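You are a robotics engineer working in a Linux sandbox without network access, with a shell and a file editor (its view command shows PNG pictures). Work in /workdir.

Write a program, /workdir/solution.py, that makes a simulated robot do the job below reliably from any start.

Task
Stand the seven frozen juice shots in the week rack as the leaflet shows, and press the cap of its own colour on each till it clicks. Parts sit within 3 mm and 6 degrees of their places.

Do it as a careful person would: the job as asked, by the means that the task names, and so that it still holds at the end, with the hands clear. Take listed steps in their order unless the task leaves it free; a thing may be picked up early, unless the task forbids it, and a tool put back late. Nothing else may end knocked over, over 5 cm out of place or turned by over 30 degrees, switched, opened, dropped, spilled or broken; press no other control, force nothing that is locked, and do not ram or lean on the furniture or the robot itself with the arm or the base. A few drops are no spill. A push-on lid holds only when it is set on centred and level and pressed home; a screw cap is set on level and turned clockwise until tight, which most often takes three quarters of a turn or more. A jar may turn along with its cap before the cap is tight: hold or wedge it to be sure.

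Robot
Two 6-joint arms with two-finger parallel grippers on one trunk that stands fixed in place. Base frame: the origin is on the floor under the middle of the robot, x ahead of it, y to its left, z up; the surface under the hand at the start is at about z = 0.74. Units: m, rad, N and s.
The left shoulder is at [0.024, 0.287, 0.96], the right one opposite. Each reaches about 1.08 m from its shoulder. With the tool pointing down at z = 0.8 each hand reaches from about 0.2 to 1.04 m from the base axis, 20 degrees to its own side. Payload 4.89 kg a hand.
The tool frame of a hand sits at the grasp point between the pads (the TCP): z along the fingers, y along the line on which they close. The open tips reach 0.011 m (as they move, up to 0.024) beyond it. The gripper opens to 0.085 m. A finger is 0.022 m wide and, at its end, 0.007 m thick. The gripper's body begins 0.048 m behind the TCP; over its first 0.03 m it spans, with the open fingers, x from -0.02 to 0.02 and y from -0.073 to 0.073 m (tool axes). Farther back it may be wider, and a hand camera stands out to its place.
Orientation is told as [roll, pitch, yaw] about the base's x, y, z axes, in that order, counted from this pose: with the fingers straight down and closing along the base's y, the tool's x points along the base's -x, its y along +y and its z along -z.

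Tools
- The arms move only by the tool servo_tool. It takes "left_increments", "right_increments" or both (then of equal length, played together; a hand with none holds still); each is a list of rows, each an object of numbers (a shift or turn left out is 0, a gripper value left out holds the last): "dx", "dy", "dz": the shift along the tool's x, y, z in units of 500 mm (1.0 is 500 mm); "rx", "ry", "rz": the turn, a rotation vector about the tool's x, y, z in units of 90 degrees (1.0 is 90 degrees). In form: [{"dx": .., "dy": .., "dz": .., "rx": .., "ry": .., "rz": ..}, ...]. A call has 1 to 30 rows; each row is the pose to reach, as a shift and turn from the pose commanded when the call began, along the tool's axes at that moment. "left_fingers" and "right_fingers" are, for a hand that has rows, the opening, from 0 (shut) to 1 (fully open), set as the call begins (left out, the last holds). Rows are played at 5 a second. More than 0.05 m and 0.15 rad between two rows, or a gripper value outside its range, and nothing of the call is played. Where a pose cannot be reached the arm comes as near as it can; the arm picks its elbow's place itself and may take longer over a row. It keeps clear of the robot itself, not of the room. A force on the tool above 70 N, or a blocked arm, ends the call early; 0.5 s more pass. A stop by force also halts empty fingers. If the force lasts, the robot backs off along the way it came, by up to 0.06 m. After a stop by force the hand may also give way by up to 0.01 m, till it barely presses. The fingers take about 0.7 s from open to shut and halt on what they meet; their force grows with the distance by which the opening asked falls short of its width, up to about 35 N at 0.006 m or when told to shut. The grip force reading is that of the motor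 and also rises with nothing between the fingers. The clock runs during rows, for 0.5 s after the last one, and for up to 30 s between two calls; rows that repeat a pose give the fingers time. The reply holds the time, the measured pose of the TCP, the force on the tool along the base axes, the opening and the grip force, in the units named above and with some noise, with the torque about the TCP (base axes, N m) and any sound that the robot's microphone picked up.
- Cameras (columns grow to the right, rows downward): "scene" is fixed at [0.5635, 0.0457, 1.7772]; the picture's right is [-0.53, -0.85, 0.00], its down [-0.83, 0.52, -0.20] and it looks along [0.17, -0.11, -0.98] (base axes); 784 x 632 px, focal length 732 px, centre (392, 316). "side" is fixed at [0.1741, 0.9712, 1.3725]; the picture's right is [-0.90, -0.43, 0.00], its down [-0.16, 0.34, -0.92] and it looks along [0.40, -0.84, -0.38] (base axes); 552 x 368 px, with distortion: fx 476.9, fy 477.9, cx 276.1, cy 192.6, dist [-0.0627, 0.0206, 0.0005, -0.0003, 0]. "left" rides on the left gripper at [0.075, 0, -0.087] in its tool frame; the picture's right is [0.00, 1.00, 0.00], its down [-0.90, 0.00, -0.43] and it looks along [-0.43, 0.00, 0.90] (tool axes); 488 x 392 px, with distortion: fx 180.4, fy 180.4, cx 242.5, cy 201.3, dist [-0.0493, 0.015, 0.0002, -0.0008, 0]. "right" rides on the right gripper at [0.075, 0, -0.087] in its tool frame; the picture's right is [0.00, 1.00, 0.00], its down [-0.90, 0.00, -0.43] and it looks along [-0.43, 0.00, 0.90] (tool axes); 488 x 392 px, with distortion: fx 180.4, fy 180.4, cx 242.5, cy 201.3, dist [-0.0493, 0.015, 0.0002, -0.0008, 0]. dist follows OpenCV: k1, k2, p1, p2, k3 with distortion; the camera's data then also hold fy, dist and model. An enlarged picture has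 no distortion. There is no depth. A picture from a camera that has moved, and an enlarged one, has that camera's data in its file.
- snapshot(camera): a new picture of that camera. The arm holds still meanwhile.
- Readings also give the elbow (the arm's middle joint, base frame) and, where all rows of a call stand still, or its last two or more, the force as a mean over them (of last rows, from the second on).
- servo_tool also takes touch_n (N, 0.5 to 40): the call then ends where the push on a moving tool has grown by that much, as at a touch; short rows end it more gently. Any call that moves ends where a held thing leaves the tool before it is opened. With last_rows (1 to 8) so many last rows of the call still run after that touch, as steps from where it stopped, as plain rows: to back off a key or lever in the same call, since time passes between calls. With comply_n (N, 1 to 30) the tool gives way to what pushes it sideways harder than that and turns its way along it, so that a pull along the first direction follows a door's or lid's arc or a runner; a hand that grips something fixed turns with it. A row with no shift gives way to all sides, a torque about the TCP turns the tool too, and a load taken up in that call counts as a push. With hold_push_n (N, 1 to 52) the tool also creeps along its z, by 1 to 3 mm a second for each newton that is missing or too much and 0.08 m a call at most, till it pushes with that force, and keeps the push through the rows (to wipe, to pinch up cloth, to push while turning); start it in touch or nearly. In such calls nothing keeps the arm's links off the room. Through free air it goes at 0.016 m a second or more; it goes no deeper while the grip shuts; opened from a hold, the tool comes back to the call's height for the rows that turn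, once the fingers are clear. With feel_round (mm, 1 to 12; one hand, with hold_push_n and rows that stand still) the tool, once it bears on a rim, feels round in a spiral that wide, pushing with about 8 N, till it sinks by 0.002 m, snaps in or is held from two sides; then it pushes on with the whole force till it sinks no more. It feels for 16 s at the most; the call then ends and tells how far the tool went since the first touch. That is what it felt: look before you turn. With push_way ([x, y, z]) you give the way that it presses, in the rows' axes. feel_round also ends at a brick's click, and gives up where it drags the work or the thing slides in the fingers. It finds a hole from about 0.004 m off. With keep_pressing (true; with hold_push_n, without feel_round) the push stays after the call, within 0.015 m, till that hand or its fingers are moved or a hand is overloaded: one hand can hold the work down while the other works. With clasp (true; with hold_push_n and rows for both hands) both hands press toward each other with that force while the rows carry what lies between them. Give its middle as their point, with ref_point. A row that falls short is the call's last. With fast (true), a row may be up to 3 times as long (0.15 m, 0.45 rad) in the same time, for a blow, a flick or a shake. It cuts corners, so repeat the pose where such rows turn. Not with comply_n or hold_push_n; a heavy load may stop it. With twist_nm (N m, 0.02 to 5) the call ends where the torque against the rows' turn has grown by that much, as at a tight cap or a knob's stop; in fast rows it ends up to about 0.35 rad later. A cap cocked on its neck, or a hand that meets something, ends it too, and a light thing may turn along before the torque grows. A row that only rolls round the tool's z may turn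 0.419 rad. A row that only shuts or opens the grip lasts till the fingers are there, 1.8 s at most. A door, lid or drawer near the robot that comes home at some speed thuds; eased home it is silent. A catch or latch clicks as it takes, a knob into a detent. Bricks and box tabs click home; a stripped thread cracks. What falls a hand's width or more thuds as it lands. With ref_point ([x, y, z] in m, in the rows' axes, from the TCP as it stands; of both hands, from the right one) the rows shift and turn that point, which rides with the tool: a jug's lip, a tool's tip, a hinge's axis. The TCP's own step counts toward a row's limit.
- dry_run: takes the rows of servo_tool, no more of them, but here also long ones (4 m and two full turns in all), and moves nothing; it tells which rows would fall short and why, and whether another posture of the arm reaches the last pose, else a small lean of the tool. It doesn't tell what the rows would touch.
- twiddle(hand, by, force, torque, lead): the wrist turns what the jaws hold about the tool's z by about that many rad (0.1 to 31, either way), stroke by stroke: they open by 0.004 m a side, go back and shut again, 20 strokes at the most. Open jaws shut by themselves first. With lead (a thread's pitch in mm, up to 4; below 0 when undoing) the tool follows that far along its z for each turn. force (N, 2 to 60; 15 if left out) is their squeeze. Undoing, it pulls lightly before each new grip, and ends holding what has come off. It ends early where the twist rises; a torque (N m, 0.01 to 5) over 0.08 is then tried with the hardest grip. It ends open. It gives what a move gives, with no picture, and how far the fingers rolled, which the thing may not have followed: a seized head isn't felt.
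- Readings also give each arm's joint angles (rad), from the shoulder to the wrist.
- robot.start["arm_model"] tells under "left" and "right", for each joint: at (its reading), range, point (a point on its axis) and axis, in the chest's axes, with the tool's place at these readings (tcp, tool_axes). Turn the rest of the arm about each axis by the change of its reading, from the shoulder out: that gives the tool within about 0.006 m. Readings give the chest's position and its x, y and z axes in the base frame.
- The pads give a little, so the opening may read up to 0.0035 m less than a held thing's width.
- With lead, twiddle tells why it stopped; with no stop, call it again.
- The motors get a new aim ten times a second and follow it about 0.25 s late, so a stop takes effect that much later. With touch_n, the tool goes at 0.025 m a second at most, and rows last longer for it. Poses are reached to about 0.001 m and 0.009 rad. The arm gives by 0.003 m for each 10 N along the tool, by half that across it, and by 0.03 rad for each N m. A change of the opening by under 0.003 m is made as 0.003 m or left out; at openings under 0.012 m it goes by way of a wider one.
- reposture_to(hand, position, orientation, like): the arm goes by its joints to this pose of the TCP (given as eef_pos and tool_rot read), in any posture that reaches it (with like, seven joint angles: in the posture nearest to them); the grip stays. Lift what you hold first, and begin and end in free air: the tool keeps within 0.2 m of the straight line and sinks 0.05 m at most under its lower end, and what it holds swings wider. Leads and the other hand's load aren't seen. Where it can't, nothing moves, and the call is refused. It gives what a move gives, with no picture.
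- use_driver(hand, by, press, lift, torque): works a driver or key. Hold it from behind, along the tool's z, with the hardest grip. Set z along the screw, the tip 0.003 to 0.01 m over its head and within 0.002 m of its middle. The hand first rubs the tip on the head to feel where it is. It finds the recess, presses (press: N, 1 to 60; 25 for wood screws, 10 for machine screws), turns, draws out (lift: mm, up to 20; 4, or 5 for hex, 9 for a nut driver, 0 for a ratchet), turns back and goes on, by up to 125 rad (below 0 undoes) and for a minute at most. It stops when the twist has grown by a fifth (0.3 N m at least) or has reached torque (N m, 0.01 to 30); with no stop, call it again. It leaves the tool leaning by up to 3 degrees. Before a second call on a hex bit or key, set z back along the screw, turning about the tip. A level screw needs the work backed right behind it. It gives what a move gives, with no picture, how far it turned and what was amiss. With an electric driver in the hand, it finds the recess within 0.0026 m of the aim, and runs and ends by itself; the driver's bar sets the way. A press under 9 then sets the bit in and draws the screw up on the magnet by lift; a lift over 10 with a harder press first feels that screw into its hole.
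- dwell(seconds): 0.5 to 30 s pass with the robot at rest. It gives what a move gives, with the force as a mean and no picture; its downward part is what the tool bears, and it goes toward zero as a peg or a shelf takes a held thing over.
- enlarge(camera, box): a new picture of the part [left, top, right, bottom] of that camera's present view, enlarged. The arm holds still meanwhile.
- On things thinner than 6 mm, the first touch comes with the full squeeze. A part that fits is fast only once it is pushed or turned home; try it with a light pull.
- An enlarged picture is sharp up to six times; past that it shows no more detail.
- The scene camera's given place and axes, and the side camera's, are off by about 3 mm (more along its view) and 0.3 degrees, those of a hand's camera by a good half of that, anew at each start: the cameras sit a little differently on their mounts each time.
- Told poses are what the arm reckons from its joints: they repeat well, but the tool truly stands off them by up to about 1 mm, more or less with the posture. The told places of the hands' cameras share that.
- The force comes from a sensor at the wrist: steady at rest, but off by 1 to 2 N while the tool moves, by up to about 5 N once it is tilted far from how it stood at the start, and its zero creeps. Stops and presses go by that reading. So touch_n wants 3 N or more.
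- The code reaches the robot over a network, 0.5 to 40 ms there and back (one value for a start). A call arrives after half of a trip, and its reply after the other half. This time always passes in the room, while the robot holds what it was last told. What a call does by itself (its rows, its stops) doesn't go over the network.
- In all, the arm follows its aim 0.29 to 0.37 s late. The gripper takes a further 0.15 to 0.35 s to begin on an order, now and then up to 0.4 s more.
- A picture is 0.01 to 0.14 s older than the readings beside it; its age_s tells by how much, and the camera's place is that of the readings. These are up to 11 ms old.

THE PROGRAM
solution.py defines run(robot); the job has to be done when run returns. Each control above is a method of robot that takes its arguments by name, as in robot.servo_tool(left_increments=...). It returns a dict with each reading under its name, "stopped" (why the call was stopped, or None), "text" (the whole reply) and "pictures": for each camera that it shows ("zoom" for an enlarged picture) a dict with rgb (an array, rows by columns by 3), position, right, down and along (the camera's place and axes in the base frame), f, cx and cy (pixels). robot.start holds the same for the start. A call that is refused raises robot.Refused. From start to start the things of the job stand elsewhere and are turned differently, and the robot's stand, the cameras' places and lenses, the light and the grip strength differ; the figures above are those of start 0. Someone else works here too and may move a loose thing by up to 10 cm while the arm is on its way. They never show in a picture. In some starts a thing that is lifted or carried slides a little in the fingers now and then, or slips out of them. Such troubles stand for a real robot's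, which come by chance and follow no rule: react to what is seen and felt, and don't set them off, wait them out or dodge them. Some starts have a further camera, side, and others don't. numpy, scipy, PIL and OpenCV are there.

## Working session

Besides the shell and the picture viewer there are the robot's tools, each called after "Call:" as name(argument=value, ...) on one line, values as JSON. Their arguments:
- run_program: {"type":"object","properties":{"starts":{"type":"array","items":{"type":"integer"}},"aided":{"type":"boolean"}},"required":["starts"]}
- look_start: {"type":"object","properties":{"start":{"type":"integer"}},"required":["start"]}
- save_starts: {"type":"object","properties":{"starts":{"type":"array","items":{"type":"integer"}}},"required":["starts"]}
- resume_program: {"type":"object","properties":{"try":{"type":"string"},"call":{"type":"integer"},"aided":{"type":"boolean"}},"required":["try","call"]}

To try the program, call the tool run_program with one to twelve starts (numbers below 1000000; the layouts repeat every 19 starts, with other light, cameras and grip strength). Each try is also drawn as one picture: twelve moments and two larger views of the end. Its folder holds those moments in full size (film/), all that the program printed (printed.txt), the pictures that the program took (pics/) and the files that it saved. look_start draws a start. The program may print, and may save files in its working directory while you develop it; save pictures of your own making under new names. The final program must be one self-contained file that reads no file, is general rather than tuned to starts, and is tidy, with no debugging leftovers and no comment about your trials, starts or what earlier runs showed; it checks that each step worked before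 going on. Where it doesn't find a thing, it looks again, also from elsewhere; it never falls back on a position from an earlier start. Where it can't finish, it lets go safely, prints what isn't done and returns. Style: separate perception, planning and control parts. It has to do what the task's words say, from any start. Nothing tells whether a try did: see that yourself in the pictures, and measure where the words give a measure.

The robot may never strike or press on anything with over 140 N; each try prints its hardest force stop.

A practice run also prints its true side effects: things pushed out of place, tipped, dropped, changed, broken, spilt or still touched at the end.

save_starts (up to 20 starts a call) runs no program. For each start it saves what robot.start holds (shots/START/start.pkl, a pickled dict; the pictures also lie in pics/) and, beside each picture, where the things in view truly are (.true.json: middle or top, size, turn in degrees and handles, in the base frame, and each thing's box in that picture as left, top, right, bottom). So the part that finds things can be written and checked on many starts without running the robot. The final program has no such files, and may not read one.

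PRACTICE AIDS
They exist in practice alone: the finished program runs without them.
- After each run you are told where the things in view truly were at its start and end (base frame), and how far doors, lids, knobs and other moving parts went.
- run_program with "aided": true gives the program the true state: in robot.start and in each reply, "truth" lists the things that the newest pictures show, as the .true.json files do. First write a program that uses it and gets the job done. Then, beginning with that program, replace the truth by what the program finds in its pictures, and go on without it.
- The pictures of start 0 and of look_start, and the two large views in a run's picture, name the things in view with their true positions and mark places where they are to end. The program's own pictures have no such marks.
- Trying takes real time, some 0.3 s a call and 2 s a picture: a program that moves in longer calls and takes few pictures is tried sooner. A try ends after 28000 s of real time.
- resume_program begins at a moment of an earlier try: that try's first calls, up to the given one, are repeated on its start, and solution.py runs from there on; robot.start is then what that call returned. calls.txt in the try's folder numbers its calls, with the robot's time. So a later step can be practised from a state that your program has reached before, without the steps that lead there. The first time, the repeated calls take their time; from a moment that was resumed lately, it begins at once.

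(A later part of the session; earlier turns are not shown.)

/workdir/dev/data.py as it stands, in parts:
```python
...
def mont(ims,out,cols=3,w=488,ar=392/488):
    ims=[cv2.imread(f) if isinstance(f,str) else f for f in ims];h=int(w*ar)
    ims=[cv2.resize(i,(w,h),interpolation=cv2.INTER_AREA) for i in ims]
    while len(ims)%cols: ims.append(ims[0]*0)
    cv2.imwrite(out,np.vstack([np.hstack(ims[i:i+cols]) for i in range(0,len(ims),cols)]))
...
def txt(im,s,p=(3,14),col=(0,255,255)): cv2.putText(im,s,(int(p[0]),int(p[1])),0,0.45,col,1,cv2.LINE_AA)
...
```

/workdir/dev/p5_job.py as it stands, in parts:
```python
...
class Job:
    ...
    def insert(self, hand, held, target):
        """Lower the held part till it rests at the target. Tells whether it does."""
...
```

```bash
cd /workdir && sed -n 1,520p dev/p2_see.py
```

```text
# ======================================================================================
# Perception
# ======================================================================================

EDGE_CONTRAST = 0.085       # colour step, against the light round it, that counts half
LEVER = 0.1                 # in a fit, a frame's turn counts as the way of a point this far out
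CORNERS = np.array([(-1, -1), (1, -1), (1, 1), (-1, 1)])
BALL_POINTS = 1.1 * unit(np.array([p for p in itertools.product((-1, 0, 1), repeat=3) if any(p)]))

# A part's profile (radius, height), and the edges that show of it: its side wall (radius,
# from, to) and rings (radius, height, whether they show all round).
PROFILE = {BOTTLE: ((0.0175, 0.0), (0.0175, 0.056), (0.0115, 0.082)),
           CAP: ((0.015, 0.0), (0.015, 0.016))}
SIDE_WALL = {BOTTLE: (0.0174, 0.0014, 0.0557), CAP: (0.0148, 0.0, 0.0153)}
RINGS = {BOTTLE: ((0.0175, 0.0545, False), (0.0142, 0.0665, False), (0.0097, 0.082, True)),
         CAP: ((0.0145, 0.016, False),)}
NECK_SIDE = np.array([(0.0175, 0.058), (0.0142, 0.0665), (0.0117, 0.068), (0.0117, 0.082)])
CAP_BORE = 0.0118

# Log colours of a bottle and of a cap against the table's.
TONES = {"yellow": ((0.0, -0.16, -0.91), (0.15, 0.01, -1.39)),
         "green": ((-0.76, -0.48, -0.83), (-0.93, -0.29, -0.8)),
         "purple": ((-0.74, -0.91, -0.66), (-0.54, -0.93, -0.21)),
         "orange": ((-0.01, -0.55, -0.91), (0.16, -0.49, -1.34)),
         "white": ((0.02, 0.06, 0.04), (0.18, 0.21, 0.23)),
         "red": ((-0.34, -0.95, -0.91), (-0.01, -1.11, -1.08)),
         "pink": ((0.03, -0.31, -0.24), (0.18, -0.29, -0.04))}
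HUES = {"yellow": (68, 98), "green": (98, 180), "purple": (-75, -10), "orange": (37, 68),
        "red": (10, 36), "pink": (-10, 38)}    # in degrees, whatever the light

SEARCH_AREA = (0.74, -0.03), (0.4, 0.55)    # middle and half size of the table's working area
KNOWN_SPAN = 0.02                           # how far a part may be from where it was sighted
LEAST_MERIT = 0.25                          # of a sighting in a wide view
LEAST_SUPPORT = {BOTTLE: 0.36, CAP: 0.5}    # of a part's outline in a close view
LEAST_FRAME_SUPPORT = 0.7                   # of the rack's or the leaflet's outline
MOVED_RACK_SUPPORT = 0.75                   # of the rack's outline at a new place
LEAST_HOLE_SUPPORT = 0.66                   # of the rim of an empty hole
LABEL_SURE = math.radians(3.2)              # doubt about a label's way that needs no more looks
LABEL_UNSEEN = math.radians(15)             # doubt that is too much to go on with
LABEL_SLACK = math.radians(4)               # how far a label may be turned from the front

# The edges of the open left-hand finger that a hand's camera sees, in the tool frame.
FINGER_EDGES = np.array([((0.011, 0.0435, 0.0079), (0.011, 0.048, 0.0079)),
                         ((0.009, 0.0419, 0.009), (-0.008, 0.0419, 0.009)),
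                         ((-0.011, 0.0429, 0.005), (-0.011, 0.0429, -0.026)),
                         ((0.011, 0.0495, 0.006), (0.011, 0.0495, -0.026)),
                         ((0.011, 0.045, -0.0263), (0.011, 0.049, -0.0263)),
                         ((-0.011, 0.0432, -0.0261), (-0.011, 0.046, -0.0261))])

# The leaflet's plan of the rack "from above", with a dot for each day.
LEAFLET_AXES = np.array([(1, 0, 0), (0, math.cos(LEAFLET_SLOPE), math.sin(LEAFLET_SLOPE))])
PLAN_MIDDLE, PLAN_HALF = np.array([0.1218, 0.0713]), np.array([0.0683, 0.038])
PLAN_DOTS = PLAN_MIDDLE + HOLES * PLAN_HALF / RACK_HALF
PLAN_DOT_RADIUS = 0.009


# ---- Pictures ------------------------------------------------------------------------

def camera_axes(picture):
    return np.array([picture["right"], picture["down"], picture["along"]])


class View:
    """A picture with its camera; blockers are the hulls of the robot's parts in front of it."""

    def __init__(self, picture, correction=0.0, blockers=()):
        self.rgb = picture["rgb"].astype(np.float32)
        self.origin = np.array(picture["position"]) + correction
        self.axes = camera_axes(picture)
        self.focal = np.array([picture["f"], picture.get("fy", picture["f"])])
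        self.centre = np.array([picture["cx"], picture["cy"]]) - 0.5
        self.blockers = list(blockers)
        if "dist" in picture:
            lens = np.column_stack([np.vstack([np.diag(self.focal), (0, 0)]), (*self.centre, 1)])
            self.rgb = cv2.undistort(self.rgb, lens, np.array(picture["dist"]))
        self._smooth = cv2.GaussianBlur(self.rgb, None, 0.7)
        self._slopes = {}

    def project(self, points):
        local = (points - self.origin) @ self.axes.T
        return self.centre + self.focal * local[..., :2] / np.maximum(local[..., 2:], 1e-3)

    def pixel_size(self, point):
        return distance(point, self.origin) / self.focal[0]

    def sample(self, image, points, outside=0.0):
        """The values of an image of this view at the places where the points show."""
        return self._lookup(image, self.project(points), outside)

    @staticmethod
    def _lookup(image, pixels, outside=0.0):
        flat = pixels.reshape(-1, 2).astype(np.float32)
        padded = np.pad(flat, ((0, -len(flat) % 1024), (0, 0))).reshape(-1, 1024, 2)
        values = cv2.remap(image, padded, None, cv2.INTER_LINEAR, borderValue=(outside,) * 4)
        return values.reshape(-1, *image.shape[2:])[:len(flat)].reshape(
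            *pixels.shape[:-1], *image.shape[2:])

    def tones(self, points):
        """Log colours at the points, in which a change of light is a mere shift."""
        return np.log(self.sample(self._smooth, points) + 6)

    @cached_property
    def off_table(self):
        """A mask of the picture: one where it shows something other than bare table."""
        small = cv2.resize(self.rgb, None, fx=1 / 8, fy=1 / 8, interpolation=cv2.INTER_AREA)
        table = cv2.resize(cv2.medianBlur(np.uint8(small), 25), self.rgb.shape[1::-1])
        tone = np.log((self._smooth + 6) / (table + 6.0))
        edge = np.linalg.norm(np.dstack(self.slopes(0.7)), axis=2)
        return np.float32((np.ptp(tone, axis=2) > 0.25) | (tone.mean(2) < -0.9) | (edge > 0.15))

    def cover(self, *hulls):
        """A mask of the picture: one where the robot or any of the hulls (point sets) shows."""
        mask = np.zeros(self.rgb.shape[:2], np.uint8)
        for hull in (*self.blockers, *hulls):
            ahead = hull[(hull - self.origin) @ self.axes[2] > 0.02]
            if len(ahead):
                cv2.fillConvexPoly(mask, cv2.convexHull(np.int32(self.project(ahead) + 0.5)), 1)
        return mask.astype(np.float32)

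    def slopes(self, blur):
        """The picture's colour steps along its columns and rows, at a blur in pixels."""
        blur = 2 ** (round(2 * math.log2(max(blur, 0.7))) / 2)
        if blur not in self._slopes:
            smooth = cv2.GaussianBlur(self.rgb, None, blur)
            gain = 2.5 * math.hypot(blur, 0.8) / (cv2.blur(self.rgb.max(2), (61, 61)) + 40)
            self._slopes[blur] = [cv2.Sobel(smooth, -1, *way, scale=1 / 8) * gain[..., None]
                                  for way in ((1, 0), (0, 1))]
        return self._slopes[blur]

    def support(self, strokes, blur, hidden):
        """How well the picture's edges follow each outline (a set of strokes), from 0 to 1."""
        ends = self.project(strokes).astype(np.float32)
        run = ends[..., 1, :] - ends[..., 0, :]
        length = np.linalg.norm(run, axis=-1) + 1e-6
        pixels = ends[..., 0, :] + np.multiply.outer(np.float32([1 / 6, 1 / 2, 5 / 6]), run)
        across, down = (self._lookup(slope, pixels).mean(0) for slope in self.slopes(blur))
        contrast = np.linalg.norm(across * run[..., 1:] - down * run[..., :1], axis=-1) / length
        seen = length * (1 - self._lookup(hidden, pixels[1], outside=1.0))
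        found = (seen * contrast / (contrast + EDGE_CONTRAST)).sum(-1)
        return found / np.maximum(seen.sum(-1), 0.6 * length.sum(-1))


class CloseUp(View):
    """A picture from a hand's camera, with the pose that the hand had for it."""

    def __init__(self, picture, correction, tcp, tool, opening):
        fingers = finger_balls(opening)
        super().__init__(picture, tool @ correction,
                         ball_hulls(tcp + fingers[:, :3] @ tool.T, fingers[:, 3]))
        self.tcp, self.tool = tcp, tool
        self.table = self._light_grey()     # the table's log colour

    def _light_grey(self):
        tones = np.log(self._smooth[::4, ::4].reshape(-1, 3) + 6)
        purity, brightness = np.ptp(tones, axis=1), tones.mean(1)
        greyish = purity <= max(np.percentile(purity, 20), 0.35)
        low, high = np.percentile(brightness[greyish], (60, 90))
        return np.median(tones[greyish & (brightness >= low) & (brightness <= high)], 0)


class HandCamera:
    """The camera on a hand. It learns from the fingers how far it sits from its told place."""

    def __init__(self, robot, hand):
        self.robot, self.hand = robot, hand
        self.lens = robot.start["pictures"][hand.side]
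        self.place = (self.lens["position"] - hand.tcp) @ hand.axes
        self.axes = camera_axes(self.lens) @ hand.axes
        self.correction = np.zeros(3)
        self._table_tones = []      # one for each view; not every view shows the table

    def look(self, point, radius):
        """An enlarged view of what lies within radius of the point."""
        hand, lens = self.hand, self.lens
        local = self.axes @ ((point - hand.tcp) @ hand.axes - self.place)
        size = np.array(lens["rgb"].shape[1::-1])
        half = size * np.clip(lens["f"] * radius / local[2] / size[1], 0.084, 0.48)
        middle = np.clip((lens["cx"], lens["cy"]) + lens["f"] * local[:2] / local[2],
                         half, size - half)
        box = [int(edge) for edge in (*(middle - half), *(middle + half))]
        picture = self.robot.enlarge(camera=hand.side, box=box)["pictures"]["zoom"]
        tool = camera_axes(picture).T @ self.axes
        view = CloseUp(picture, self.correction, picture["position"] - tool @ self.place, tool,
                       hand.opening)
        self._table_tones.append(view.table)
        view.table = np.median(self._table_tones, 0)
        return view

    def calibrate(self):
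        """Measure the camera's place by the fully open fingers. Tells whether they were seen."""
        view = self.look(self.hand.tcp, 0.055)
        strokes = np.concatenate([segment(*edge * (1, side, 1), 6)
                                  for edge in FINGER_EDGES for side in (-1, 1)])

        def outline(shift):
            return view.tcp + (strokes + shift[..., None, None, :]) @ view.tool.T

        shift, support = fit(view, outline, np.zeros(3), np.full(3, 0.007), 0.001,
                             finest=0.0001)[0]
        if support > 0.55:
            self.correction = self.correction - shift
        return support > 0.55


# ---- Outlines, and fitting them to a picture -----------------------------------------

def fit(view, outline, start, span, step, hidden=None, keep=3, finest=0.0002):
    """The parameters within span of start at which an outline best matches the picture.

    outline turns arrays of parameters (lengths, or angles times a lever) into strokes.
    Gives the best few fits with their support, the best first.
    """
    hidden = np.zeros_like(view.rgb[..., 0]) if hidden is None else hidden
    start = np.asarray(start, float)
    pixel = view.pixel_size(outline(start).mean((0, 1)))

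    def support(trials):
        flat = trials.reshape(-1, len(start))
        return np.concatenate([view.support(outline(flat[i:i + 2000]), 0.6 * step / pixel, hidden)
                               for i in range(0, len(flat), 2000)]).reshape(trials.shape[:-1])

    def offsets(counts):
        return np.stack(np.meshgrid(*(np.arange(-n, n + 1) for n in counts), indexing="ij"), -1)

    grid = start + step * offsets(np.round(np.asarray(span) / step))
    scores = support(grid)
    peaks = (scores == ndimage.maximum_filter(scores, 3)) & (scores >= 0.2 * scores.max())
    best = grid[peaks][np.argsort(-scores[peaks])[:keep]]
    around = offsets([1] * len(start)).reshape(-1, len(start))
    while step > finest:
        step /= 2
        for _ in range(2):
            trials = best[:, None] + step * around
            scores = support(trials)
            best = trials[np.arange(len(best)), scores.argmax(1)]
    return sorted(zip(best, scores.max(1)), key=lambda found: -found[1])


def best_of(fits):
    return max(fits, key=lambda found: found[1])


def strokes_through(points):
    return np.stack([points[..., :-1, :], points[..., 1:, :]], -2)


def segment(a, b, count):
    share = np.linspace(0, 1, count + 1)[:, None]
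    return strokes_through(a[..., None, :] + share * (b - a)[..., None, :])


def polygon(corners, spacing):
    return np.concatenate([segment(a, b, max(1, round(distance(a, b) / spacing)))
                           for a, b in zip(corners, np.roll(corners, -1, 0))])


def arc(centre, first, second, radius, start, end, count):
    """Strokes along a circle whose angles count from the direction first toward second."""
    angle = (np.multiply.outer(start, np.linspace(1, 0, count + 1))
             + np.multiply.outer(end, np.linspace(0, 1, count + 1)))[..., None]
    bulge = 1 + (angle[..., 1:2, :] - angle[..., :1, :]) ** 2 / 12
    ring = np.cos(angle) * first[..., None, :] + np.sin(angle) * second[..., None, :]
    return strokes_through(centre[..., None, :] + radius * bulge * ring)


def part_outline(kind, base, axis, eye, detail, sunk=0.0):
    """The edges that a bottle or cap shows to a camera at eye; sunk is how deep it stands."""
    radius, low, high = SIDE_WALL[kind]
    along = ((eye - base) * axis).sum(-1, keepdims=True)
    sideways = eye - base - along * axis + 1e-9
    toward = unit(sideways)
    beside = np.cross(axis, toward)
    edge = np.arccos(np.minimum(radius / np.linalg.norm(sideways, axis=-1), 1))
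    foot, top = base + max(low, sunk) * axis, base + high * axis
    near_end = np.where(along > high / 2, top, foot)
    lines = [arc(near_end, toward, beside, radius, edge, 2 * np.pi - edge, 8 * detail)]
    if not sunk:
        lines.append(arc(foot, toward, beside, radius, -edge, edge, 6 * detail))
    for angle in (edge[..., None], -edge[..., None]):
        out = radius * (np.cos(angle) * toward + np.sin(angle) * beside)
        lines.append(segment(foot + out, top + out, (3 if kind == BOTTLE else 1) * detail))
    for ring_radius, height, whole in RINGS[kind]:
        half = np.pi if whole else edge
        lines.append(arc(base + height * axis, toward, beside, ring_radius, -half, half,
                         (8 if whole else 5) * detail))
    return np.concatenate(lines, -3)


def standing(kind, view, level, detail):
    """The outline of an upright part on a level, by its x and y."""
    sunk = RACK_TOP - level if Part(kind, None, level * UP).sunk else 0.0

    def outline(xy):
        return part_outline(kind, xy @ np.eye(2, 3) + level * UP, UP, view.origin, detail, sunk)
    return outline


def fit_frame(view, strokes, frame, span, step, hidden, keep=3):
    """Fits near a frame of the strokes that are given in it; span is (x, y, turn)."""
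    def outline(values):
        yaw = values[..., 2, None, None] / LEVER
        return ((values * (1, 1, 0))[..., None, None, :] + strokes[..., 2:] * UP
                + strokes[..., :1] * heading(yaw) + strokes[..., 1:2] * heading(yaw + np.pi / 2))

    found = fit(view, outline, (frame.x, frame.y, frame.yaw * LEVER),
                np.multiply(span, (1, 1, LEVER)), step, hidden, keep)
    return [(Frame(x, y, wrap(turn / LEVER)), support) for (x, y, turn), support in found]


def part_hull(part, margin=0.0):
    """Points whose convex hull is the part."""
    return np.vstack([part.ring(radius + margin, height + math.copysign(margin, height - 0.001))
                      for radius, height in PROFILE[part.kind]])


def rack_hull(rack, margin=0.0):
    return np.vstack([rack.to_base((RACK_HALF + margin) * CORNERS, z) for z in (TABLE, RACK_TOP)])


def leaflet_hull(leaflet, margin=0.0):
    half = np.array([LEAFLET_WIDTH, LEAFLET_LENGTH]) / 2
    corners = on_leaflet((half + margin) * CORNERS + (0, half[1]))
    return leaflet.to_base(corners[:, :2], corners[:, 2])


def ball_hulls(centres, radii):
    return list(centres[:, None] + radii[:, None, None] * BALL_POINTS)


# ---- Colours -------------------------------------------------------------------------

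def table_tone(view, part):
    """The table's log colour round a part, and the share of the places there that show it."""
    ground = Part(part.kind, part.colour, np.append(part.middle[:2], TABLE))
    tones = view.tones(np.vstack([ground.ring(radius, 0.0) for radius in (0.032, 0.04, 0.048)]))
    brightness = tones.mean(1)
    low, high = np.percentile(brightness, (50, 90))
    table = np.median(tones[(brightness >= low) & (brightness <= high)], 0)
    plain = (np.ptp(tones - table, axis=1) < 0.15) & (brightness - table.mean() > -0.5)
    return table, plain.mean()


def part_tone(view, part, table):
    """A part's purest log colour against the table's, and how uneven its colour is."""
    heights = (0.012, 0.026, 0.04, 0.054) if part.kind == BOTTLE else (HEIGHT[CAP],)
    tones = view.tones(np.vstack([part.ring(radius, height) for height in heights
                                  for radius in (0.003, 0.007, 0.011)])) - table
    purity = np.ptp(tones, axis=1)
    uneven = distance(np.exp(tones), np.exp(np.median(tones, 0))).mean()
    return tones[purity >= np.percentile(purity, 60)].mean(0), uneven


def colour_miss(tone, kind, colour):
    """How far a tone is from a colour, be it paler or deeper, lighter or darker."""
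    def weighted(v):
        return v - 0.7 * np.mean(v)

    seen, usual = weighted(tone), weighted(np.array(TONES[colour][kind == CAP]))
    return distance(seen, np.clip(seen @ usual / (usual @ usual), 0.5, 1.5) * usual)


def has_colour(view, part, table):
    """Whether what shows at the part's place is of the part's colour."""
    tone, _ = part_tone(view, part, table)
    misses = {colour: colour_miss(tone, part.kind, colour) for colour in TONES}
    return misses[part.colour] < min(min(misses.values()) + 0.13, 0.4)


def chroma(tones):
    """Log colours as complex numbers, whose angle is their hue."""
    red, green, blue = np.moveaxis(tones, -1, 0)
    return red - green + 1j * ((red + green) / 2 - blue)


def may_have_colour(view, part, hidden):
    """Whether the side that a part turns to a close view shows the part's hue."""
    heights = ((0.004, 0.012) if part.kind == CAP else (0.046, 0.049, 0.052) if part.sunk
               else (0.012, 0.024, 0.029, 0.049))
    points = np.vstack([part.ring(RADIUS[part.kind], height, 24) for height in heights])
    outward, toward = (unit(np.cross(way - part.base, part.axis)) for way in (points, view.origin))
    points = points[outward @ toward > 0.5]
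    if part.kind == CAP:
        near_face = HEIGHT[CAP] * ((view.origin - part.middle) @ part.axis > 0)
        points = np.vstack([points, part.ring(0.0133, near_face)])
    points = points[view.sample(hidden, points, outside=1.0) < 0.5]
    if len(points) < 6:
        return False
    tone = np.median(view.tones(points) - view.table, 0)
    usual = np.array(TONES[part.colour][part.kind == CAP])
    if tone.max() < usual.max() - 0.85:
        return False
    if part.colour not in HUES:
        return abs(chroma(tone)) < 0.17
    low, high = HUES[part.colour]
    return (low < np.angle(chroma(tone), deg=True) < high
            and abs(chroma(tone)) > 0.3 * abs(chroma(usual)))


# ---- The leaflet and the rack --------------------------------------------------------

def on_leaflet(places):
    """Places on the leaflet (across, up its slope) as points in the leaflet's frame."""
    return np.asarray(places) @ LEAFLET_AXES + TABLE * UP


def find_leaflet(view):
    """The leaflet, found by its plan of the rack, and its support."""
    corners, hidden = on_leaflet(PLAN_MIDDLE + PLAN_HALF * CORNERS), view.cover()
    guesses = fit_frame(view, polygon(corners, 0.025), Frame(1.0, 0.0, -np.pi / 2),
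                        (0.25, 0.35, 0.35), 0.012, hidden, keep=10)
    dots = [arc(dot, *LEAFLET_AXES, PLAN_DOT_RADIUS, 0.0, 2 * np.pi, 8)
            for dot in on_leaflet(PLAN_DOTS)]
    strokes = np.concatenate([polygon(corners, 0.012), *dots])
    return best_of(fit_frame(view, strokes, guess, (0.016, 0.016, 0.08), 0.004, hidden)[0]
                   for guess, _ in guesses)


def read_leaflet(view, leaflet):
    """The colour that the leaflet's plan shows for each hole, or None if that is unclear."""
    points = on_leaflet(PLAN_DOTS[:, None] + 0.003 * CORNERS)
    tones = view.tones(leaflet.to_base(points[..., :2], points[..., 2])).mean(1)
    tones += TONES["white"][1] - tones[tones.min(1).argmax()]
    misses = np.array([[colour_miss(tone, CAP, colour) for colour in TONES] for tone in tones])
    holes, colours = optimize.linear_sum_assignment(misses)
    return [list(TONES)[i] for i in colours] if misses[holes, colours].max() < 0.3 else None


def rack_top(spacing):
    return polygon(np.column_stack([RACK_HALF * CORNERS, np.full(4, RACK_TOP)]), spacing)


def rim(middle, count):
    return arc(middle, *np.eye(3)[:2], HOLE_RADIUS, 0.0, 2 * np.pi, count)


def fit_rack(view, rack, hidden):
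    """The rack near where it is thought to be, and its support."""
    pixel = view.pixel_size(rack.to_base((0, 0), RACK_TOP))
    spacing = np.clip(12 * pixel, 0.006, 0.012)
    top = rack_top(spacing)
    outward = np.cross(top[:, 1] - top[:, 0], UP)[:, :2]
    facing = ((rack.to_local(view.origin) - top[:, 0, :2]) * outward).sum(1) > 0
    rims = [rim(np.append(hole, RACK_TOP), round(0.14 / spacing)) for hole in HOLES]
    strokes = np.concatenate([top, top[facing] - (RACK_TOP - TABLE) * UP, *rims])
    middles = strokes.mean(1)
    shown = view.sample(hidden, rack.to_base(middles[:, :2], middles[:, 2]), outside=1.0) < 0.5
    if shown.sum() < 20:
        return rack, 0.0
    return fit_frame(view, strokes[shown], rack, (0.016, 0.016, 0.064),
                     np.clip(4 * pixel, 0.002, 0.004), hidden)[0]


def rack_guesses(view, hidden):
    """Frames, each both ways round, at which a wide view shows something like the rack."""
    guesses = fit_frame(view, rack_top(0.04), Frame(0.75, 0.0, 0.0), (0.3, 0.4, np.pi / 2),
                        0.012, hidden, keep=10)
    return [replace(guess, yaw=guess.yaw + turn) for guess, _ in guesses for turn in (0.0, np.pi)]


def find_rack(view, leaflet):
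    """The empty rack, and its support."""
    hidden = view.cover(leaflet_hull(leaflet))
    return best_of(fit_rack(view, guess, hidden) for guess in rack_guesses(view, hidden))


def fit_hole(view, middle, hidden):
    """The middle of a hole, close to where it is thought to be, and its rim's support."""
    xy, support = fit(view, lambda xy: rim(xy @ np.eye(2, 3) + RACK_TOP * UP, 32), middle[:2],
                      (0.006, 0.006), 0.001, hidden, finest=0.0001)[0]
    return np.append(xy, middle[2]), support


# ---- Bottles and caps ----------------------------------------------------------------

def apart_in(view, part, other):
    """How far the other part lies from the camera's line of sight to a part."""
    return np.linalg.norm(np.cross(other.middle - view.origin, unit(part.middle - view.origin)))


def sight_parts(view, hidden):
    """Places in a wide view that may hold a part: for each, the likeliest bottle and cap."""
    sightings, things = [], view.off_table * (1 - hidden)
    for kind in (CAP, BOTTLE):
        for xy, support in fit(view, standing(kind, view, TABLE, 1), *SEARCH_AREA, 0.004, hidden,
                               keep=200, finest=0.0005):
            if support < 0.4:
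                break
            part = Part(kind, None, np.append(xy, TABLE))
            table, plain = table_tone(view, part)
            tone, uneven = part_tone(view, part, table)
            rays = np.stack([part.ring(radius, HEIGHT[kind] / 2)
                             for radius in np.arange(0.04, 0.1, 0.002)])
            enclosed = view.sample(things, rays, outside=1.0).max(0).mean()
            merit = (support - 0.4 * (1 - plain) - max(enclosed - 0.7, 0.0)
                     - (3 * uneven if kind == CAP else 0.0))
            sightings.append((merit, part, tone))
    sites = []
    for merit, part, tone in sorted(sightings, key=lambda sighting: -sighting[0]):
        for first, site in sites:
            if apart_in(view, part, first) < 0.024:
                site.setdefault(part.kind, (merit, part, tone))
                break
        else:
            sites.append((part, {part.kind: (merit, part, tone)}))
    return sites


def name_parts(sites, wanted, known):
    """Gives each wanted (kind, colour) the site that suits it, where there is one.

    The known parts, by their keys, rather keep their names, and are given as they are known.
    """
    costs, parts = np.full((len(wanted), len(sites) + len(wanted)), -LEAST_MERIT), {}
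    for (i, key), (j, site) in itertools.product(enumerate(wanted), enumerate(sites)):
        if key[0] in site:
            merit, part, tone = site[key[0]]
            stays = key in known and distance(known[key].foot, part.foot) < 0.01
            costs[i, j] = 1.5 * colour_miss(tone, *key) - merit - 0.25 * stays
```

```bash
cd /workdir && sed -n 520,860p dev/p2_see.py
```

```text
            costs[i, j] = 1.5 * colour_miss(tone, *key) - merit - 0.25 * stays
            parts[i, j] = known[key] if stays else replace(part, colour=key[1])
    return [parts[pair] for pair in zip(*optimize.linear_sum_assignment(costs)) if pair in parts]


def fit_standing(view, part, span, hidden):
    """Fits (a part and its support) of a part with an upright axis, within span of its place."""
    return [(replace(part, base=np.append(xy, part.base[2])), support)
            for xy, support in fit(view, standing(part.kind, view, part.foot[2], 3), part.base[:2],
                                   (span, span), 0.0015, hidden, keep=5)]


def fit_lying(view, part, span, turn, hidden):
    """Fits of a part on its side, within span and turn of how it is thought to lie."""
    half, lever = HEIGHT[part.kind] / 2, max(HEIGHT[part.kind] / 2, RADIUS[part.kind])

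    def base_and_axis(values):
        axis = heading(values[..., 2] / lever)
        return values * (1, 1, 0) + part.middle[2] * UP - half * axis, axis

    def outline(detail):
        return lambda values: part_outline(part.kind, *base_and_axis(values), view.origin, detail)

    guesses = fit(view, outline(1), (*part.middle[:2], lever * bearing(part.axis)),
                  (span, span, lever * turn), 0.004, hidden, keep=8, finest=0.001)
    fits = [fit(view, outline(3), guess, np.full(3, 0.003), 0.0015, hidden, keep=1)[0]
            for guess, _ in guesses]
    return [(Part(*part.key, *base_and_axis(values)), support) for values, support in fits]


def fit_held(view, part):
    """A part between the fingers, near where it is thought to be, and its support."""
    ray, closing = unit(part.middle - view.origin), view.tool[:, 1]
    ways = np.array([unit(np.cross(ray, closing)), closing, 3 * ray])

    def outline(values):
        return part_outline(part.kind, part.base + values @ ways, part.axis, view.origin, 3)

    values, support = fit(view, outline, np.zeros(3), (0.007, 0.001, 0.002), 0.001,
                          finest=0.0001)[0]
    return replace(part, base=part.base + (values * (1, 1, 0.6)) @ ways), support


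def orient_cap(view, cap, hidden):
    """The cap with its axis toward its closed face, told by the face that the camera sees."""
    if (view.origin - cap.middle) @ cap.axis < 0:
        cap = cap.flipped()
    bores = np.stack([polygon(cap.ring(CAP_BORE + offset, HEIGHT[CAP], 24), 1.0)
                      for offset in (-0.0005, 0.0, 0.0005)])
    hollow = view.support(bores, 0.0003 / view.pixel_size(cap.middle), hidden).max() > 0.52
    return cap.flipped() if hollow else cap


def orient_bottle(view, bottle, hidden):
    """A lying bottle with its axis toward the end at which its neck shows."""
    def neck(part):
        beside = unit(np.cross(part.axis, view.origin - part.base))
        middles = part.base + NECK_SIDE[:, 1:] * part.axis
        sides = [middles + side * NECK_SIDE[:, :1] * beside for side in (-1, 1)]
        strokes = np.concatenate([*(segment(line[i], line[i + 1], 4) for line in sides
                                    for i in (0, 2)), polygon(part.ring(*NECK_SIDE[-1]), 1.0)[::2]])
        ways = np.array([part.axis, beside])
        return fit(view, lambda shift: strokes + (shift @ ways)[..., None, None, :], (0, 0),
                   (0.002, 0.001), 0.0005, hidden, finest=0.0003)[0][1]

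    reversed_ = replace(bottle, base=bottle.base + sum(SIDE_WALL[BOTTLE][1:]) * bottle.axis,
                        axis=-bottle.axis)
    return max((bottle, reversed_), key=neck)


class Label:
    """What the views so far tell about the way that a bottle's label faces."""
    WAYS = np.radians(np.arange(360))

    def __init__(self, colour):
        self.only_print = colour == "white"     # white paper does not show on white juice
        self.width = 89 if self.only_print else 103     # in degrees
        self.votes = np.zeros(360)              # for each way: label (+) or bare bottle (-)

    def observe(self, view, bottle, hidden):
        out = heading(self.WAYS)
        rows = (0.0365, 0.0415) if self.only_print else (0.035, 0.043)
        band, below, above = (
            bottle.base + 0.0178 * out[:, None] + np.linspace(*heights, 9)[:, None] * UP
            for heights in (rows, (0.028, 0.031), (0.047, 0.050)))
        facing = (unit((view.origin - band[:, 0]) * (1, 1, 0)) * out).sum(1)
        covered = view.sample(hidden, np.hstack([below, band, above]), outside=1.0).max(1)
        weight = np.clip(3 * (facing - 0.45), 0, 1) * (1 - covered)
        below, above = view.tones(below).mean(1), view.tones(above).mean(1)
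        if (weight > 0.5).any():    # where the bottle's tone is odd, something stands before it
            weight *= np.clip(4 - 5 * distance(above, np.median(above[weight > 0.5], 0)), 0, 1)
        self.votes += weight * (2 * np.minimum(self._mark(view.tones(band), below, above), 1) - 1)

    def _mark(self, band, below, above):
        """For each way: how far the band's tones stand out from the bare bottle's round it."""
        if self.only_print:
            dark = ndimage.uniform_filter(((below + above)[:, None] / 2 - band).mean(2), 2)
            return ndimage.grey_closing(dark.max(1), 9, mode="wrap") / 0.16
        shading = above - below
        share = ((band.mean(1) - below) * shading).sum(1) / ((shading ** 2).sum(1) + 1e-6)
        bare = below + np.clip(share, 0, 1)[:, None] * shading
        return distance(band, bare[:, None]).mean(1) / 0.5

    def turn(self, angle):
        """The bottle is handled and turned. As it may slide, what was known is a mere hint."""
        off = np.abs(wrap(np.subtract.outer(self.WAYS, self.likely() + angle)))
        self.votes = 0.065 * np.sign(math.radians(self.width / 2) - off).mean(1)

    def likely(self):
        """The ways that the label may face."""
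        merit = self.width * ndimage.uniform_filter1d(self.votes, self.width, mode="wrap")
        return self.WAYS[merit >= merit.max() - 1.5]

    @property
    def way(self):
        return float(np.angle(np.exp(1j * self.likely()).sum()))

    @property
    def doubt(self):
        return np.abs(wrap(self.likely() - self.way)).max()

    def rules_out(self, way):
        """Whether the label clearly does not face that way."""
        return abs(wrap(self.way - way)) > LABEL_SLACK + max(self.doubt - LABEL_SURE, 0.0)

    def worth(self, sides):
        """For looks from these sides: the chance that they show the label."""
        return np.clip(3 * np.cos(np.subtract.outer(sides, self.likely())) - 0.5, 0, 1).mean(-1)


# ---- The table as a whole ------------------------------------------------------------

def in_working_area(place):
    middle, half = SEARCH_AREA
    return (np.abs(place[:2] - middle) <= half).all()


class Clutter:
    """Where other things stand on the table, as maps of the distance to them."""
    CELL, CORNER, SIZE = 0.004, np.array([0.2, -0.8]), (280, 400)

    def __init__(self, view, known):
        things = cv2.morphologyEx(view.off_table * (1 - known), cv2.MORPH_CLOSE, np.ones((5, 5)))
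        things = ndimage.binary_opening(ndimage.binary_fill_holes(things), np.ones((5, 5)))
        cells = self.CORNER + self.CELL * np.moveaxis(np.indices(self.SIZE), 0, -1)
        taken = sum(view.sample(np.float32(things), np.dstack([cells, np.full(self.SIZE, z)]))
                    for z in (TABLE, TABLE + 0.025)) > 0.5
        _, blobs, stats, middles = cv2.connectedComponentsWithStats(np.uint8(taken))
        areas = stats[:, cv2.CC_STAT_AREA] * self.CELL ** 2
        small = areas < 0.006       # these may be bottles or caps that were not recognised
        places = self.CORNER + self.CELL * middles[small & (areas > 0.0002), ::-1]
        self.small_things = [np.append(xy, TABLE) for xy in places if in_working_area(xy)]
        self._all, self._bulky = (self.CELL * (ndimage.distance_transform_edt(~mask) - 0.5)
                                  for mask in (taken, taken & ~small[blobs]))

    def distance(self, points, bulky_only=False):
        cells = (np.atleast_2d(points)[:, :2] - self.CORNER) / self.CELL
        return ndimage.map_coordinates(self._bulky if bulky_only else self._all, cells.T,
                                       order=1, mode="nearest")


class Bench:
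    """What is known of the table: the leaflet, the rack, the parts and the other things."""

    def __init__(self, leaflet, rack, colours):
        self.leaflet, self.rack, self.colours = leaflet, rack, colours
        self.keys = list(itertools.product((BOTTLE, CAP), colours))
        self.placed = set()     # the keys of the parts that are where they belong
        self.loose = {}         # the other parts whose places are known, by their keys
        self.last_seen = {}     # where each part rested or was lost last
        self.clutter = self.first_clutter = self._overview = None
        self._explained = []    # hulls of the job's own things in the overview

    def seat(self, key, rack=None):
        """A part as it is to stand in the end."""
        kind, colour = key
        hole, z = HOLES[self.colours.index(colour)], HOLE_FLOOR + CAP_SEAT * (kind == CAP)
        return Part(kind, colour, (rack or self.rack).to_base(hole, z))

    @property
    def front(self):
        """The way that the rack's writing faces, and the labels in the leaflet with it."""
        return self.rack.yaw - np.pi / 2

    @property
    def parts(self):
        return [*map(self.seat, self.placed), *self.loose.values()]

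    def is_due(self, key):
        """Whether a part has yet to be placed, and can be: a cap needs its bottle."""
        return key not in self.placed and (key[0] == BOTTLE or (BOTTLE, key[1]) in self.placed)

    def survey(self, view):
        """Bring the places up to date from a view of the whole table."""
        self._follow_rack(view)
        seated = [part_hull(self.seat(key), 0.006) for key in self.placed]
        sites = sight_parts(view, view.cover(leaflet_hull(self.leaflet, 0.005),
                                             rack_hull(self.rack, 0.003), *seated))
        sites = [site for first, site in sites
                 if not self.first_clutter or self.first_clutter.distance(first.base) > 0]
        elusive = {key for key, part in self.loose.items()      # only a close view shows these
                   if part.lying or self.level(part.foot) > TABLE}
        wanted = [key for key in self.keys if key not in self.placed | elusive]
        for part in name_parts(sites, wanted, self.loose):
            self.loose[part.key] = part
            self.last_seen.setdefault(part.key, part.foot)
        self._overview = view
        self._explained = [leaflet_hull(self.leaflet, 0.012), rack_hull(self.rack, 0.008), *seated]
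        self._explain(*self.loose.values())
        self.first_clutter = self.first_clutter or self.clutter

    def _follow_rack(self, view):
        """Take up a move of the rack, where the view leaves no doubt about one."""
        def fitted(rack):
            seated = [part_hull(self.seat(key, rack), 0.003) for key in self.placed]
            return fit_rack(view, rack, view.cover(leaflet, *seated))

        def moved_by(rack):
            return distance(rack_hull(rack), rack_hull(self.rack))

        leaflet = leaflet_hull(self.leaflet)
        guesses = [guess for guess in rack_guesses(view, view.cover(leaflet))
                   if moved_by(guess).mean() < 0.13]
        rack, support = best_of(map(fitted, [self.rack, *guesses]))
        if support > MOVED_RACK_SUPPORT and moved_by(rack).max() > 0.008:
            self.rack = rack

    def _explain(self, *parts):
        self._explained += [part_hull(part, 0.008) for part in parts]
        self.clutter = Clutter(self._overview, self._overview.cover(*self._explained))

    def note(self, part):
        """The part was seen, or set down, at this place."""
        self.loose[part.key], self.last_seen[part.key] = part, part.foot
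        self._explain(part)

    def level(self, point):
        """The height of the surface at a place."""
        return RACK_TOP if (np.abs(self.rack.to_local(point)) < RACK_HALF).all() else TABLE

    def places_to_search(self, key):
        """Places where a part may rest, each with how far round it to search; likely first."""
        last = self.last_seen.get(key, self.seat(key).base)
        if key in self.loose:
            yield self.loose[key].foot, KNOWN_SPAN
        things = sorted(self.clutter.small_things, key=lambda place: distance(place, last))
        new = [self.first_clutter.distance(place)[0] > 0 for place in things]
        for place in list(itertools.compress(things, new))[:4]:
            yield place, 0.028
        steps = sorted(itertools.product(range(-2, 3), repeat=2), key=np.linalg.norm)
        for xy in last[:2] + 0.09 * np.array(steps[:13]):
            if in_working_area(xy):
                yield np.append(xy, self.level(xy)), 0.055
        for place in list(itertools.compress(things, np.logical_not(new)))[:4]:
            yield place, 0.028

    def _fits_round(self, view, key, place, span, hidden):
        """Fits of a part on all that may bear it there: table, rack, a hole or its bottle."""
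        def fits(foot, span, may_lie=True):
            on_side = Part(*key, foot + (-HEIGHT[key[0]] / 2, 0, RADIUS[key[0]]), heading(0.0))
            return (fit_standing(view, Part(*key, foot), span, hidden)
                    + (fit_lying(view, on_side, span, np.pi, hidden) if may_lie else []))

        for level in {self.level(place[:2] + span * corner) for corner in (*CORNERS, 0)}:
            yield from (found for found in fits(np.append(place[:2], level), span)
                        if self.level(found[0].middle) == level)
        for colour in self.colours:
            hole, empty = self.seat((BOTTLE, colour)).base, (BOTTLE, colour) not in self.placed
            if np.abs(hole - place)[:2].max() < span + 0.003:
                if empty:
                    yield from fits(hole, 0.004, may_lie=key[0] == CAP)
                elif key == (CAP, colour):
                    yield from fits(self.seat(key).base, 0.004, may_lie=False)

    def hidden(self, view, part, *more):
        """A mask of the fingers, the parts of other colours and any more parts."""
        others = [other for other in self.parts if other.colour != part.colour]
        return view.cover(*(part_hull(other, 0.002) for other in (*others, *more)))

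    def recognise(self, view, key, place, span):
        """The part within span of a place, however it stands or lies there, or None."""
        kind, colour = key
        hidden, least = self.hidden(view, Part(*key, place)), LEAST_SUPPORT[kind]
        least += 0.05 * (span > KNOWN_SPAN)
        fits = [found for found in self._fits_round(view, key, place, span, hidden)
                if found[1] > least]
        fits = [(part, support) for part, support in fits if may_have_colour(view, part, hidden)
                and not any(more > support and apart_in(view, part, other) < 0.02
                            for other, more in fits)]
        if not fits:
            return None
        part = self.orient(view, best_of(fits)[0])
        if kind == BOTTLE and part.upright:
            before = self.loose.get(key)
            same = before and before.label and distance(before.base, part.base) < 0.006
            part.label = before.label if same else Label(colour)
            part.label.observe(view, part, hidden)
        return part

    def orient(self, view, part):
        """The part the right way round, as its outline alone does not tell its ends apart."""
        if part.kind == CAP:
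            return orient_cap(view, part, self.hidden(view, part))
        return orient_bottle(view, part, self.hidden(view, part)) if part.lying else part

    def confirm(self, view, part, span):
        """The part within span of where and how it is thought to rest, or None."""
        hidden = self.hidden(view, part)
        fits = (fit_lying(view, part, span, 0.2, hidden) if part.lying
                else fit_standing(view, part, span, hidden))
        seen, support = best_of(fits)
        if support < LEAST_SUPPORT[part.kind]:
            return None
        if seen.label and seen.upright:
            seen.label.observe(view, seen, hidden)
        return seen

    def shows_seated(self, view, key):
        """Whether a view of the whole table shows a placed part, or the cap on it, in its seat."""
        top = self.seat((CAP, key[1]) if (CAP, key[1]) in self.placed else key)
        return has_colour(view, top, np.median(view.tones(self.rack.to_base(
            (RACK_HALF + 0.03) * np.vstack([CORNERS, np.eye(2), -np.eye(2)]), TABLE)), 0))

    def find_seat(self, view, held):
        """Where a held part's base has to go, from a view of its hole or bottle, or None."""
        hidden = self.hidden(view, held, held)
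        if held.kind == CAP:
            bottle = self.seat((BOTTLE, held.colour))
            bottle, support = best_of(fit_standing(view, bottle, 0.012, hidden))
            return bottle.base + CAP_SEAT * UP if support > LEAST_SUPPORT[BOTTLE] else None
        rack, support = fit_rack(view, self.rack, hidden)
        if support > LEAST_FRAME_SUPPORT:
            self.rack = rack
        hole, support = fit_hole(view, self.seat(held.key).base, hidden)
        return hole if support > LEAST_HOLE_SUPPORT else None
```

```bash
cd /workdir && tail -75 runs/022_start213/calls.txt | cut -c1-170; ls runs/022_start213/pics | grep png | tail -40 | tr '\n' ' '; cat dev/data.py
```

```text
314 699.5 s servo_tool
315 700.4 s servo_tool
316 702.0 s servo_tool
317 703.7 s servo_tool
318 703.8 s enlarge
319 707.6 s servo_tool
320 707.6 s snapshot
321 716.9 s servo_tool
322 716.9 s enlarge
323 718.8 s servo_tool
324 718.8 s enlarge
325 720.0 s servo_tool
326 725.8 s servo_tool
327 725.8 s enlarge
328 728.0 s servo_tool
329 730.0 s servo_tool
330 732.9 s servo_tool
331 732.9 s enlarge
332 734.7 s servo_tool
333 736.9 s servo_tool
334 739.0 s servo_tool
335 740.4 s servo_tool
336 742.3 s servo_tool
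337 743.7 s servo_tool
338 743.8 s enlarge
339 747.5 s servo_tool
340 748.6 s servo_tool
341 748.6 s snapshot
342 758.7 s servo_tool
343 758.7 s enlarge
344 760.8 s servo_tool
345 760.8 s enlarge
346 766.8 s servo_tool
347 766.8 s enlarge
348 768.7 s servo_tool
349 770.8 s servo_tool
350 773.6 s servo_tool
351 773.6 s enlarge
352 775.4 s servo_tool
353 776.5 s servo_tool
354 777.5 s servo_tool
355 778.5 s servo_tool
356 780.9 s servo_tool
357 782.9 s servo_tool
358 784.4 s servo_tool
359 786.2 s servo_tool
360 787.7 s servo_tool
361 787.8 s enlarge
362 791.7 s servo_tool
363 792.8 s servo_tool
364 792.8 s snapshot
365 804.5 s servo_tool
366 804.5 s enlarge
367 806.7 s servo_tool
368 806.7 s enlarge
369 807.8 s servo_tool
370 813.7 s servo_tool
371 813.7 s enlarge
372 815.9 s servo_tool
373 817.9 s servo_tool
374 821.1 s servo_tool
375 821.1 s enlarge
376 822.9 s servo_tool
377 824.6 s servo_tool
378 825.7 s servo_tool
379 843.8 s servo_tool
380 845.8 s servo_tool
381 847.3 s servo_tool
382 849.5 s servo_tool
383 851.0 s servo_tool
384 851.1 s enlarge
385 852.0 s servo_tool
386 855.7 s servo_tool
387 856.7 s servo_tool
388 856.8 s snapshot
267_zoom.png 272_zoom.png 280_zoom.png 283_scene.png 285_zoom.png 287_zoom.png 291_zoom.png 295_zoom.png 300_zoom.png 309_zoom.png 311_scene.png 314_zoom.png 316_zoom.png 319_zoom.png 323_zoom.png 332_scene.png 334_zoom.png 338_zoom.png 343_zoom.png 348_zoom.png 356_zoom.png 358_scene.png 360_zoom.png 362_zoom.png 365_zoom.png 369_zoom.png 376_zoom.png 380_scene.png 382_zoom.png 384_zoom.png 386_zoom.png 390_zoom.png 400_zoom.png 404_scene.png 406_zoom.png 408_zoom.png 411_zoom.png 415_zoom.png 425_zoom.png 429_scene.png import pickle,json,glob,cv2,numpy as np,math
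NAMES={'yellow':'ginger','green':'kale','purple':'beet','orange':'carrot','white':'coconut','red':'berry','pink':'melon'}
def tname(kind,c): return f'{NAMES[c]} shot bottle' if kind=='bottle' else f'{c} bottle cap'
KEY={tname(k,c):(k,c) for k in ('bottle','cap') for c in NAMES}
def shot(i):
    s=pickle.load(open(f'/workdir/shots/{i}/start.pkl','rb'))
    T={t['name']:t for f in glob.glob(f'/workdir/shots/{i}/pics/*.true.json') for t in json.load(open(f))['things']}
    S={t['name']:t for t in json.load(open(f'/workdir/shots/{i}/pics/000_scene.true.json'))['things']}
    return s,T,S
def load(run):
    L=pickle.load(open(f'/workdir/runs/{run}/log.pkl','rb'))
    for e in L:
        if 'pic' in e: e['pic']['rgb']=cv2.imdecode(e['pic']['rgb'],1)
    return L
def mont(ims,out,cols=3,w=488,ar=392/488):
    ims=[cv2.imread(f) if isinstance(f,str) else f for f in ims];h=int(w*ar)
    ims=[cv2.resize(i,(w,h),interpolation=cv2.INTER_AREA) for i in ims]
    while len(ims)%cols: ims.append(ims[0]*0)
    cv2.imwrite(out,np.vstack([np.hstack(ims[i:i+cols]) for i in range(0,len(ims),cols)]))
def draw(im,view,strokes,col=(0,255,255),k=1):
    for a,b in (view.project(strokes).reshape(-1,2,2)+0.5)*k-0.5:
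        if np.isfinite(a).all() and np.isfinite(b).all() and abs(a).max()<1e4: cv2.line(im,tuple(np.round(a*8).astype(int).tolist()),tuple(np.round(b*8).astype(int).tolist()),col,1,cv2.LINE_AA,3)
def bgr(pic,k=1,gain=1):
    return cv2.resize(np.clip(pic['rgb'][...,::-1]*float(gain),0,255).astype(np.uint8),None,fx=k,fy=k,interpolation=cv2.INTER_CUBIC)
def txt(im,s,p=(3,14),col=(0,255,255)): cv2.putText(im,s,(int(p[0]),int(p[1])),0,0.45,col,1,cv2.LINE_AA)
COL=dict(yellow=(0,200,230),green=(0,160,0),purple=(140,0,120),orange=(0,120,255),white=(220,200,0),red=(0,0,230),pink=(200,130,255),k=(0,0,0))
def scatter(P,title,size=500):
    im=np.full((size,size,3),255,np.uint8);xy=np.array([p[:2] for p in P],float);lo,hi=xy.min(0),xy.max(0)+1e-9
    f=lambda p:(int(35+(p[0]-lo[0])/(hi[0]-lo[0])*(size-50)),int(size-25-(p[1]-lo[1])/(hi[1]-lo[1])*(size-50)))
    for a in(0,1):
        st=10**np.floor(np.log10((hi[a]-lo[a])/3));st*=[1,2,5,10][int(np.searchsorted([8,16,40],(hi[a]-lo[a])/st))]
        for t in np.arange(np.ceil(lo[a]/st),hi[a]/st)*st:
            q=f((t,lo[1]) if a==0 else(lo[0],t));cv2.line(im,q,(q[0],0) if a==0 else(size,q[1]),(230,230,230));cv2.putText(im,f'{t:.2g}',(q[0]-10,size-8) if a==0 else(0,q[1]+4),0,0.35,(0,0,0))
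    for p in P:
        if p[3]=='.': cv2.circle(im,f(p),2,COL[p[2]],-1)
        else: cv2.drawMarker(im,f(p),COL[p[2]],{'+':0,'x':1}[p[3]],6)
    cv2.putText(im,title,(40,14),0,0.45,(0,0,0));return im
```

```bash
cd /workdir && python3 -c "
import sys;sys.path.insert(0,'dev')
from data import *
ns=[287,291,295,300,309,314,316,319,323,406,408,411,415,425]
import os
ims=[]
for n in [295,300,309,411,415,425]:
    im=cv2.imread(f'runs/022_start213/pics/{n:03d}_zoom.png');txt(im,str(n));ims.append(im)
mont(ims,'/tmp/a.png',3,520)
"; sed -n 255,300p runs/022_start213/calls.txt | tr '\n' ';'
```

```text
255 568.7 s servo_tool;256 568.7 s enlarge;257 569.9 s servo_tool;258 574.3 s servo_tool;259 574.3 s enlarge;260 576.5 s servo_tool;261 578.5 s servo_tool;262 582.1 s servo_tool;263 585.6 s servo_tool;264 585.6 s enlarge;265 587.9 s servo_tool;266 589.0 s servo_tool;267 590.0 s servo_tool;268 591.0 s servo_tool;269 593.8 s servo_tool;270 594.7 s servo_tool;271 596.3 s servo_tool;272 598.0 s servo_tool;273 598.0 s enlarge;274 602.0 s servo_tool;275 602.0 s snapshot;276 612.8 s servo_tool;277 613.9 s servo_tool;278 613.9 s enlarge;279 618.7 s servo_tool;280 618.7 s enlarge;281 622.9 s servo_tool;282 626.1 s servo_tool;283 626.1 s enlarge;284 627.3 s servo_tool;285 628.4 s servo_tool;286 633.4 s servo_tool;287 633.4 s enlarge;288 635.6 s servo_tool;289 637.6 s servo_tool;290 641.5 s servo_tool;291 647.5 s servo_tool;292 649.3 s servo_tool;293 651.2 s servo_tool;294 656.9 s servo_tool;295 656.9 s snapshot;296 667.9 s servo_tool;297 667.9 s enlarge;298 672.0 s servo_tool;299 676.5 s servo_tool;300 677.5 s servo_tool;
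```

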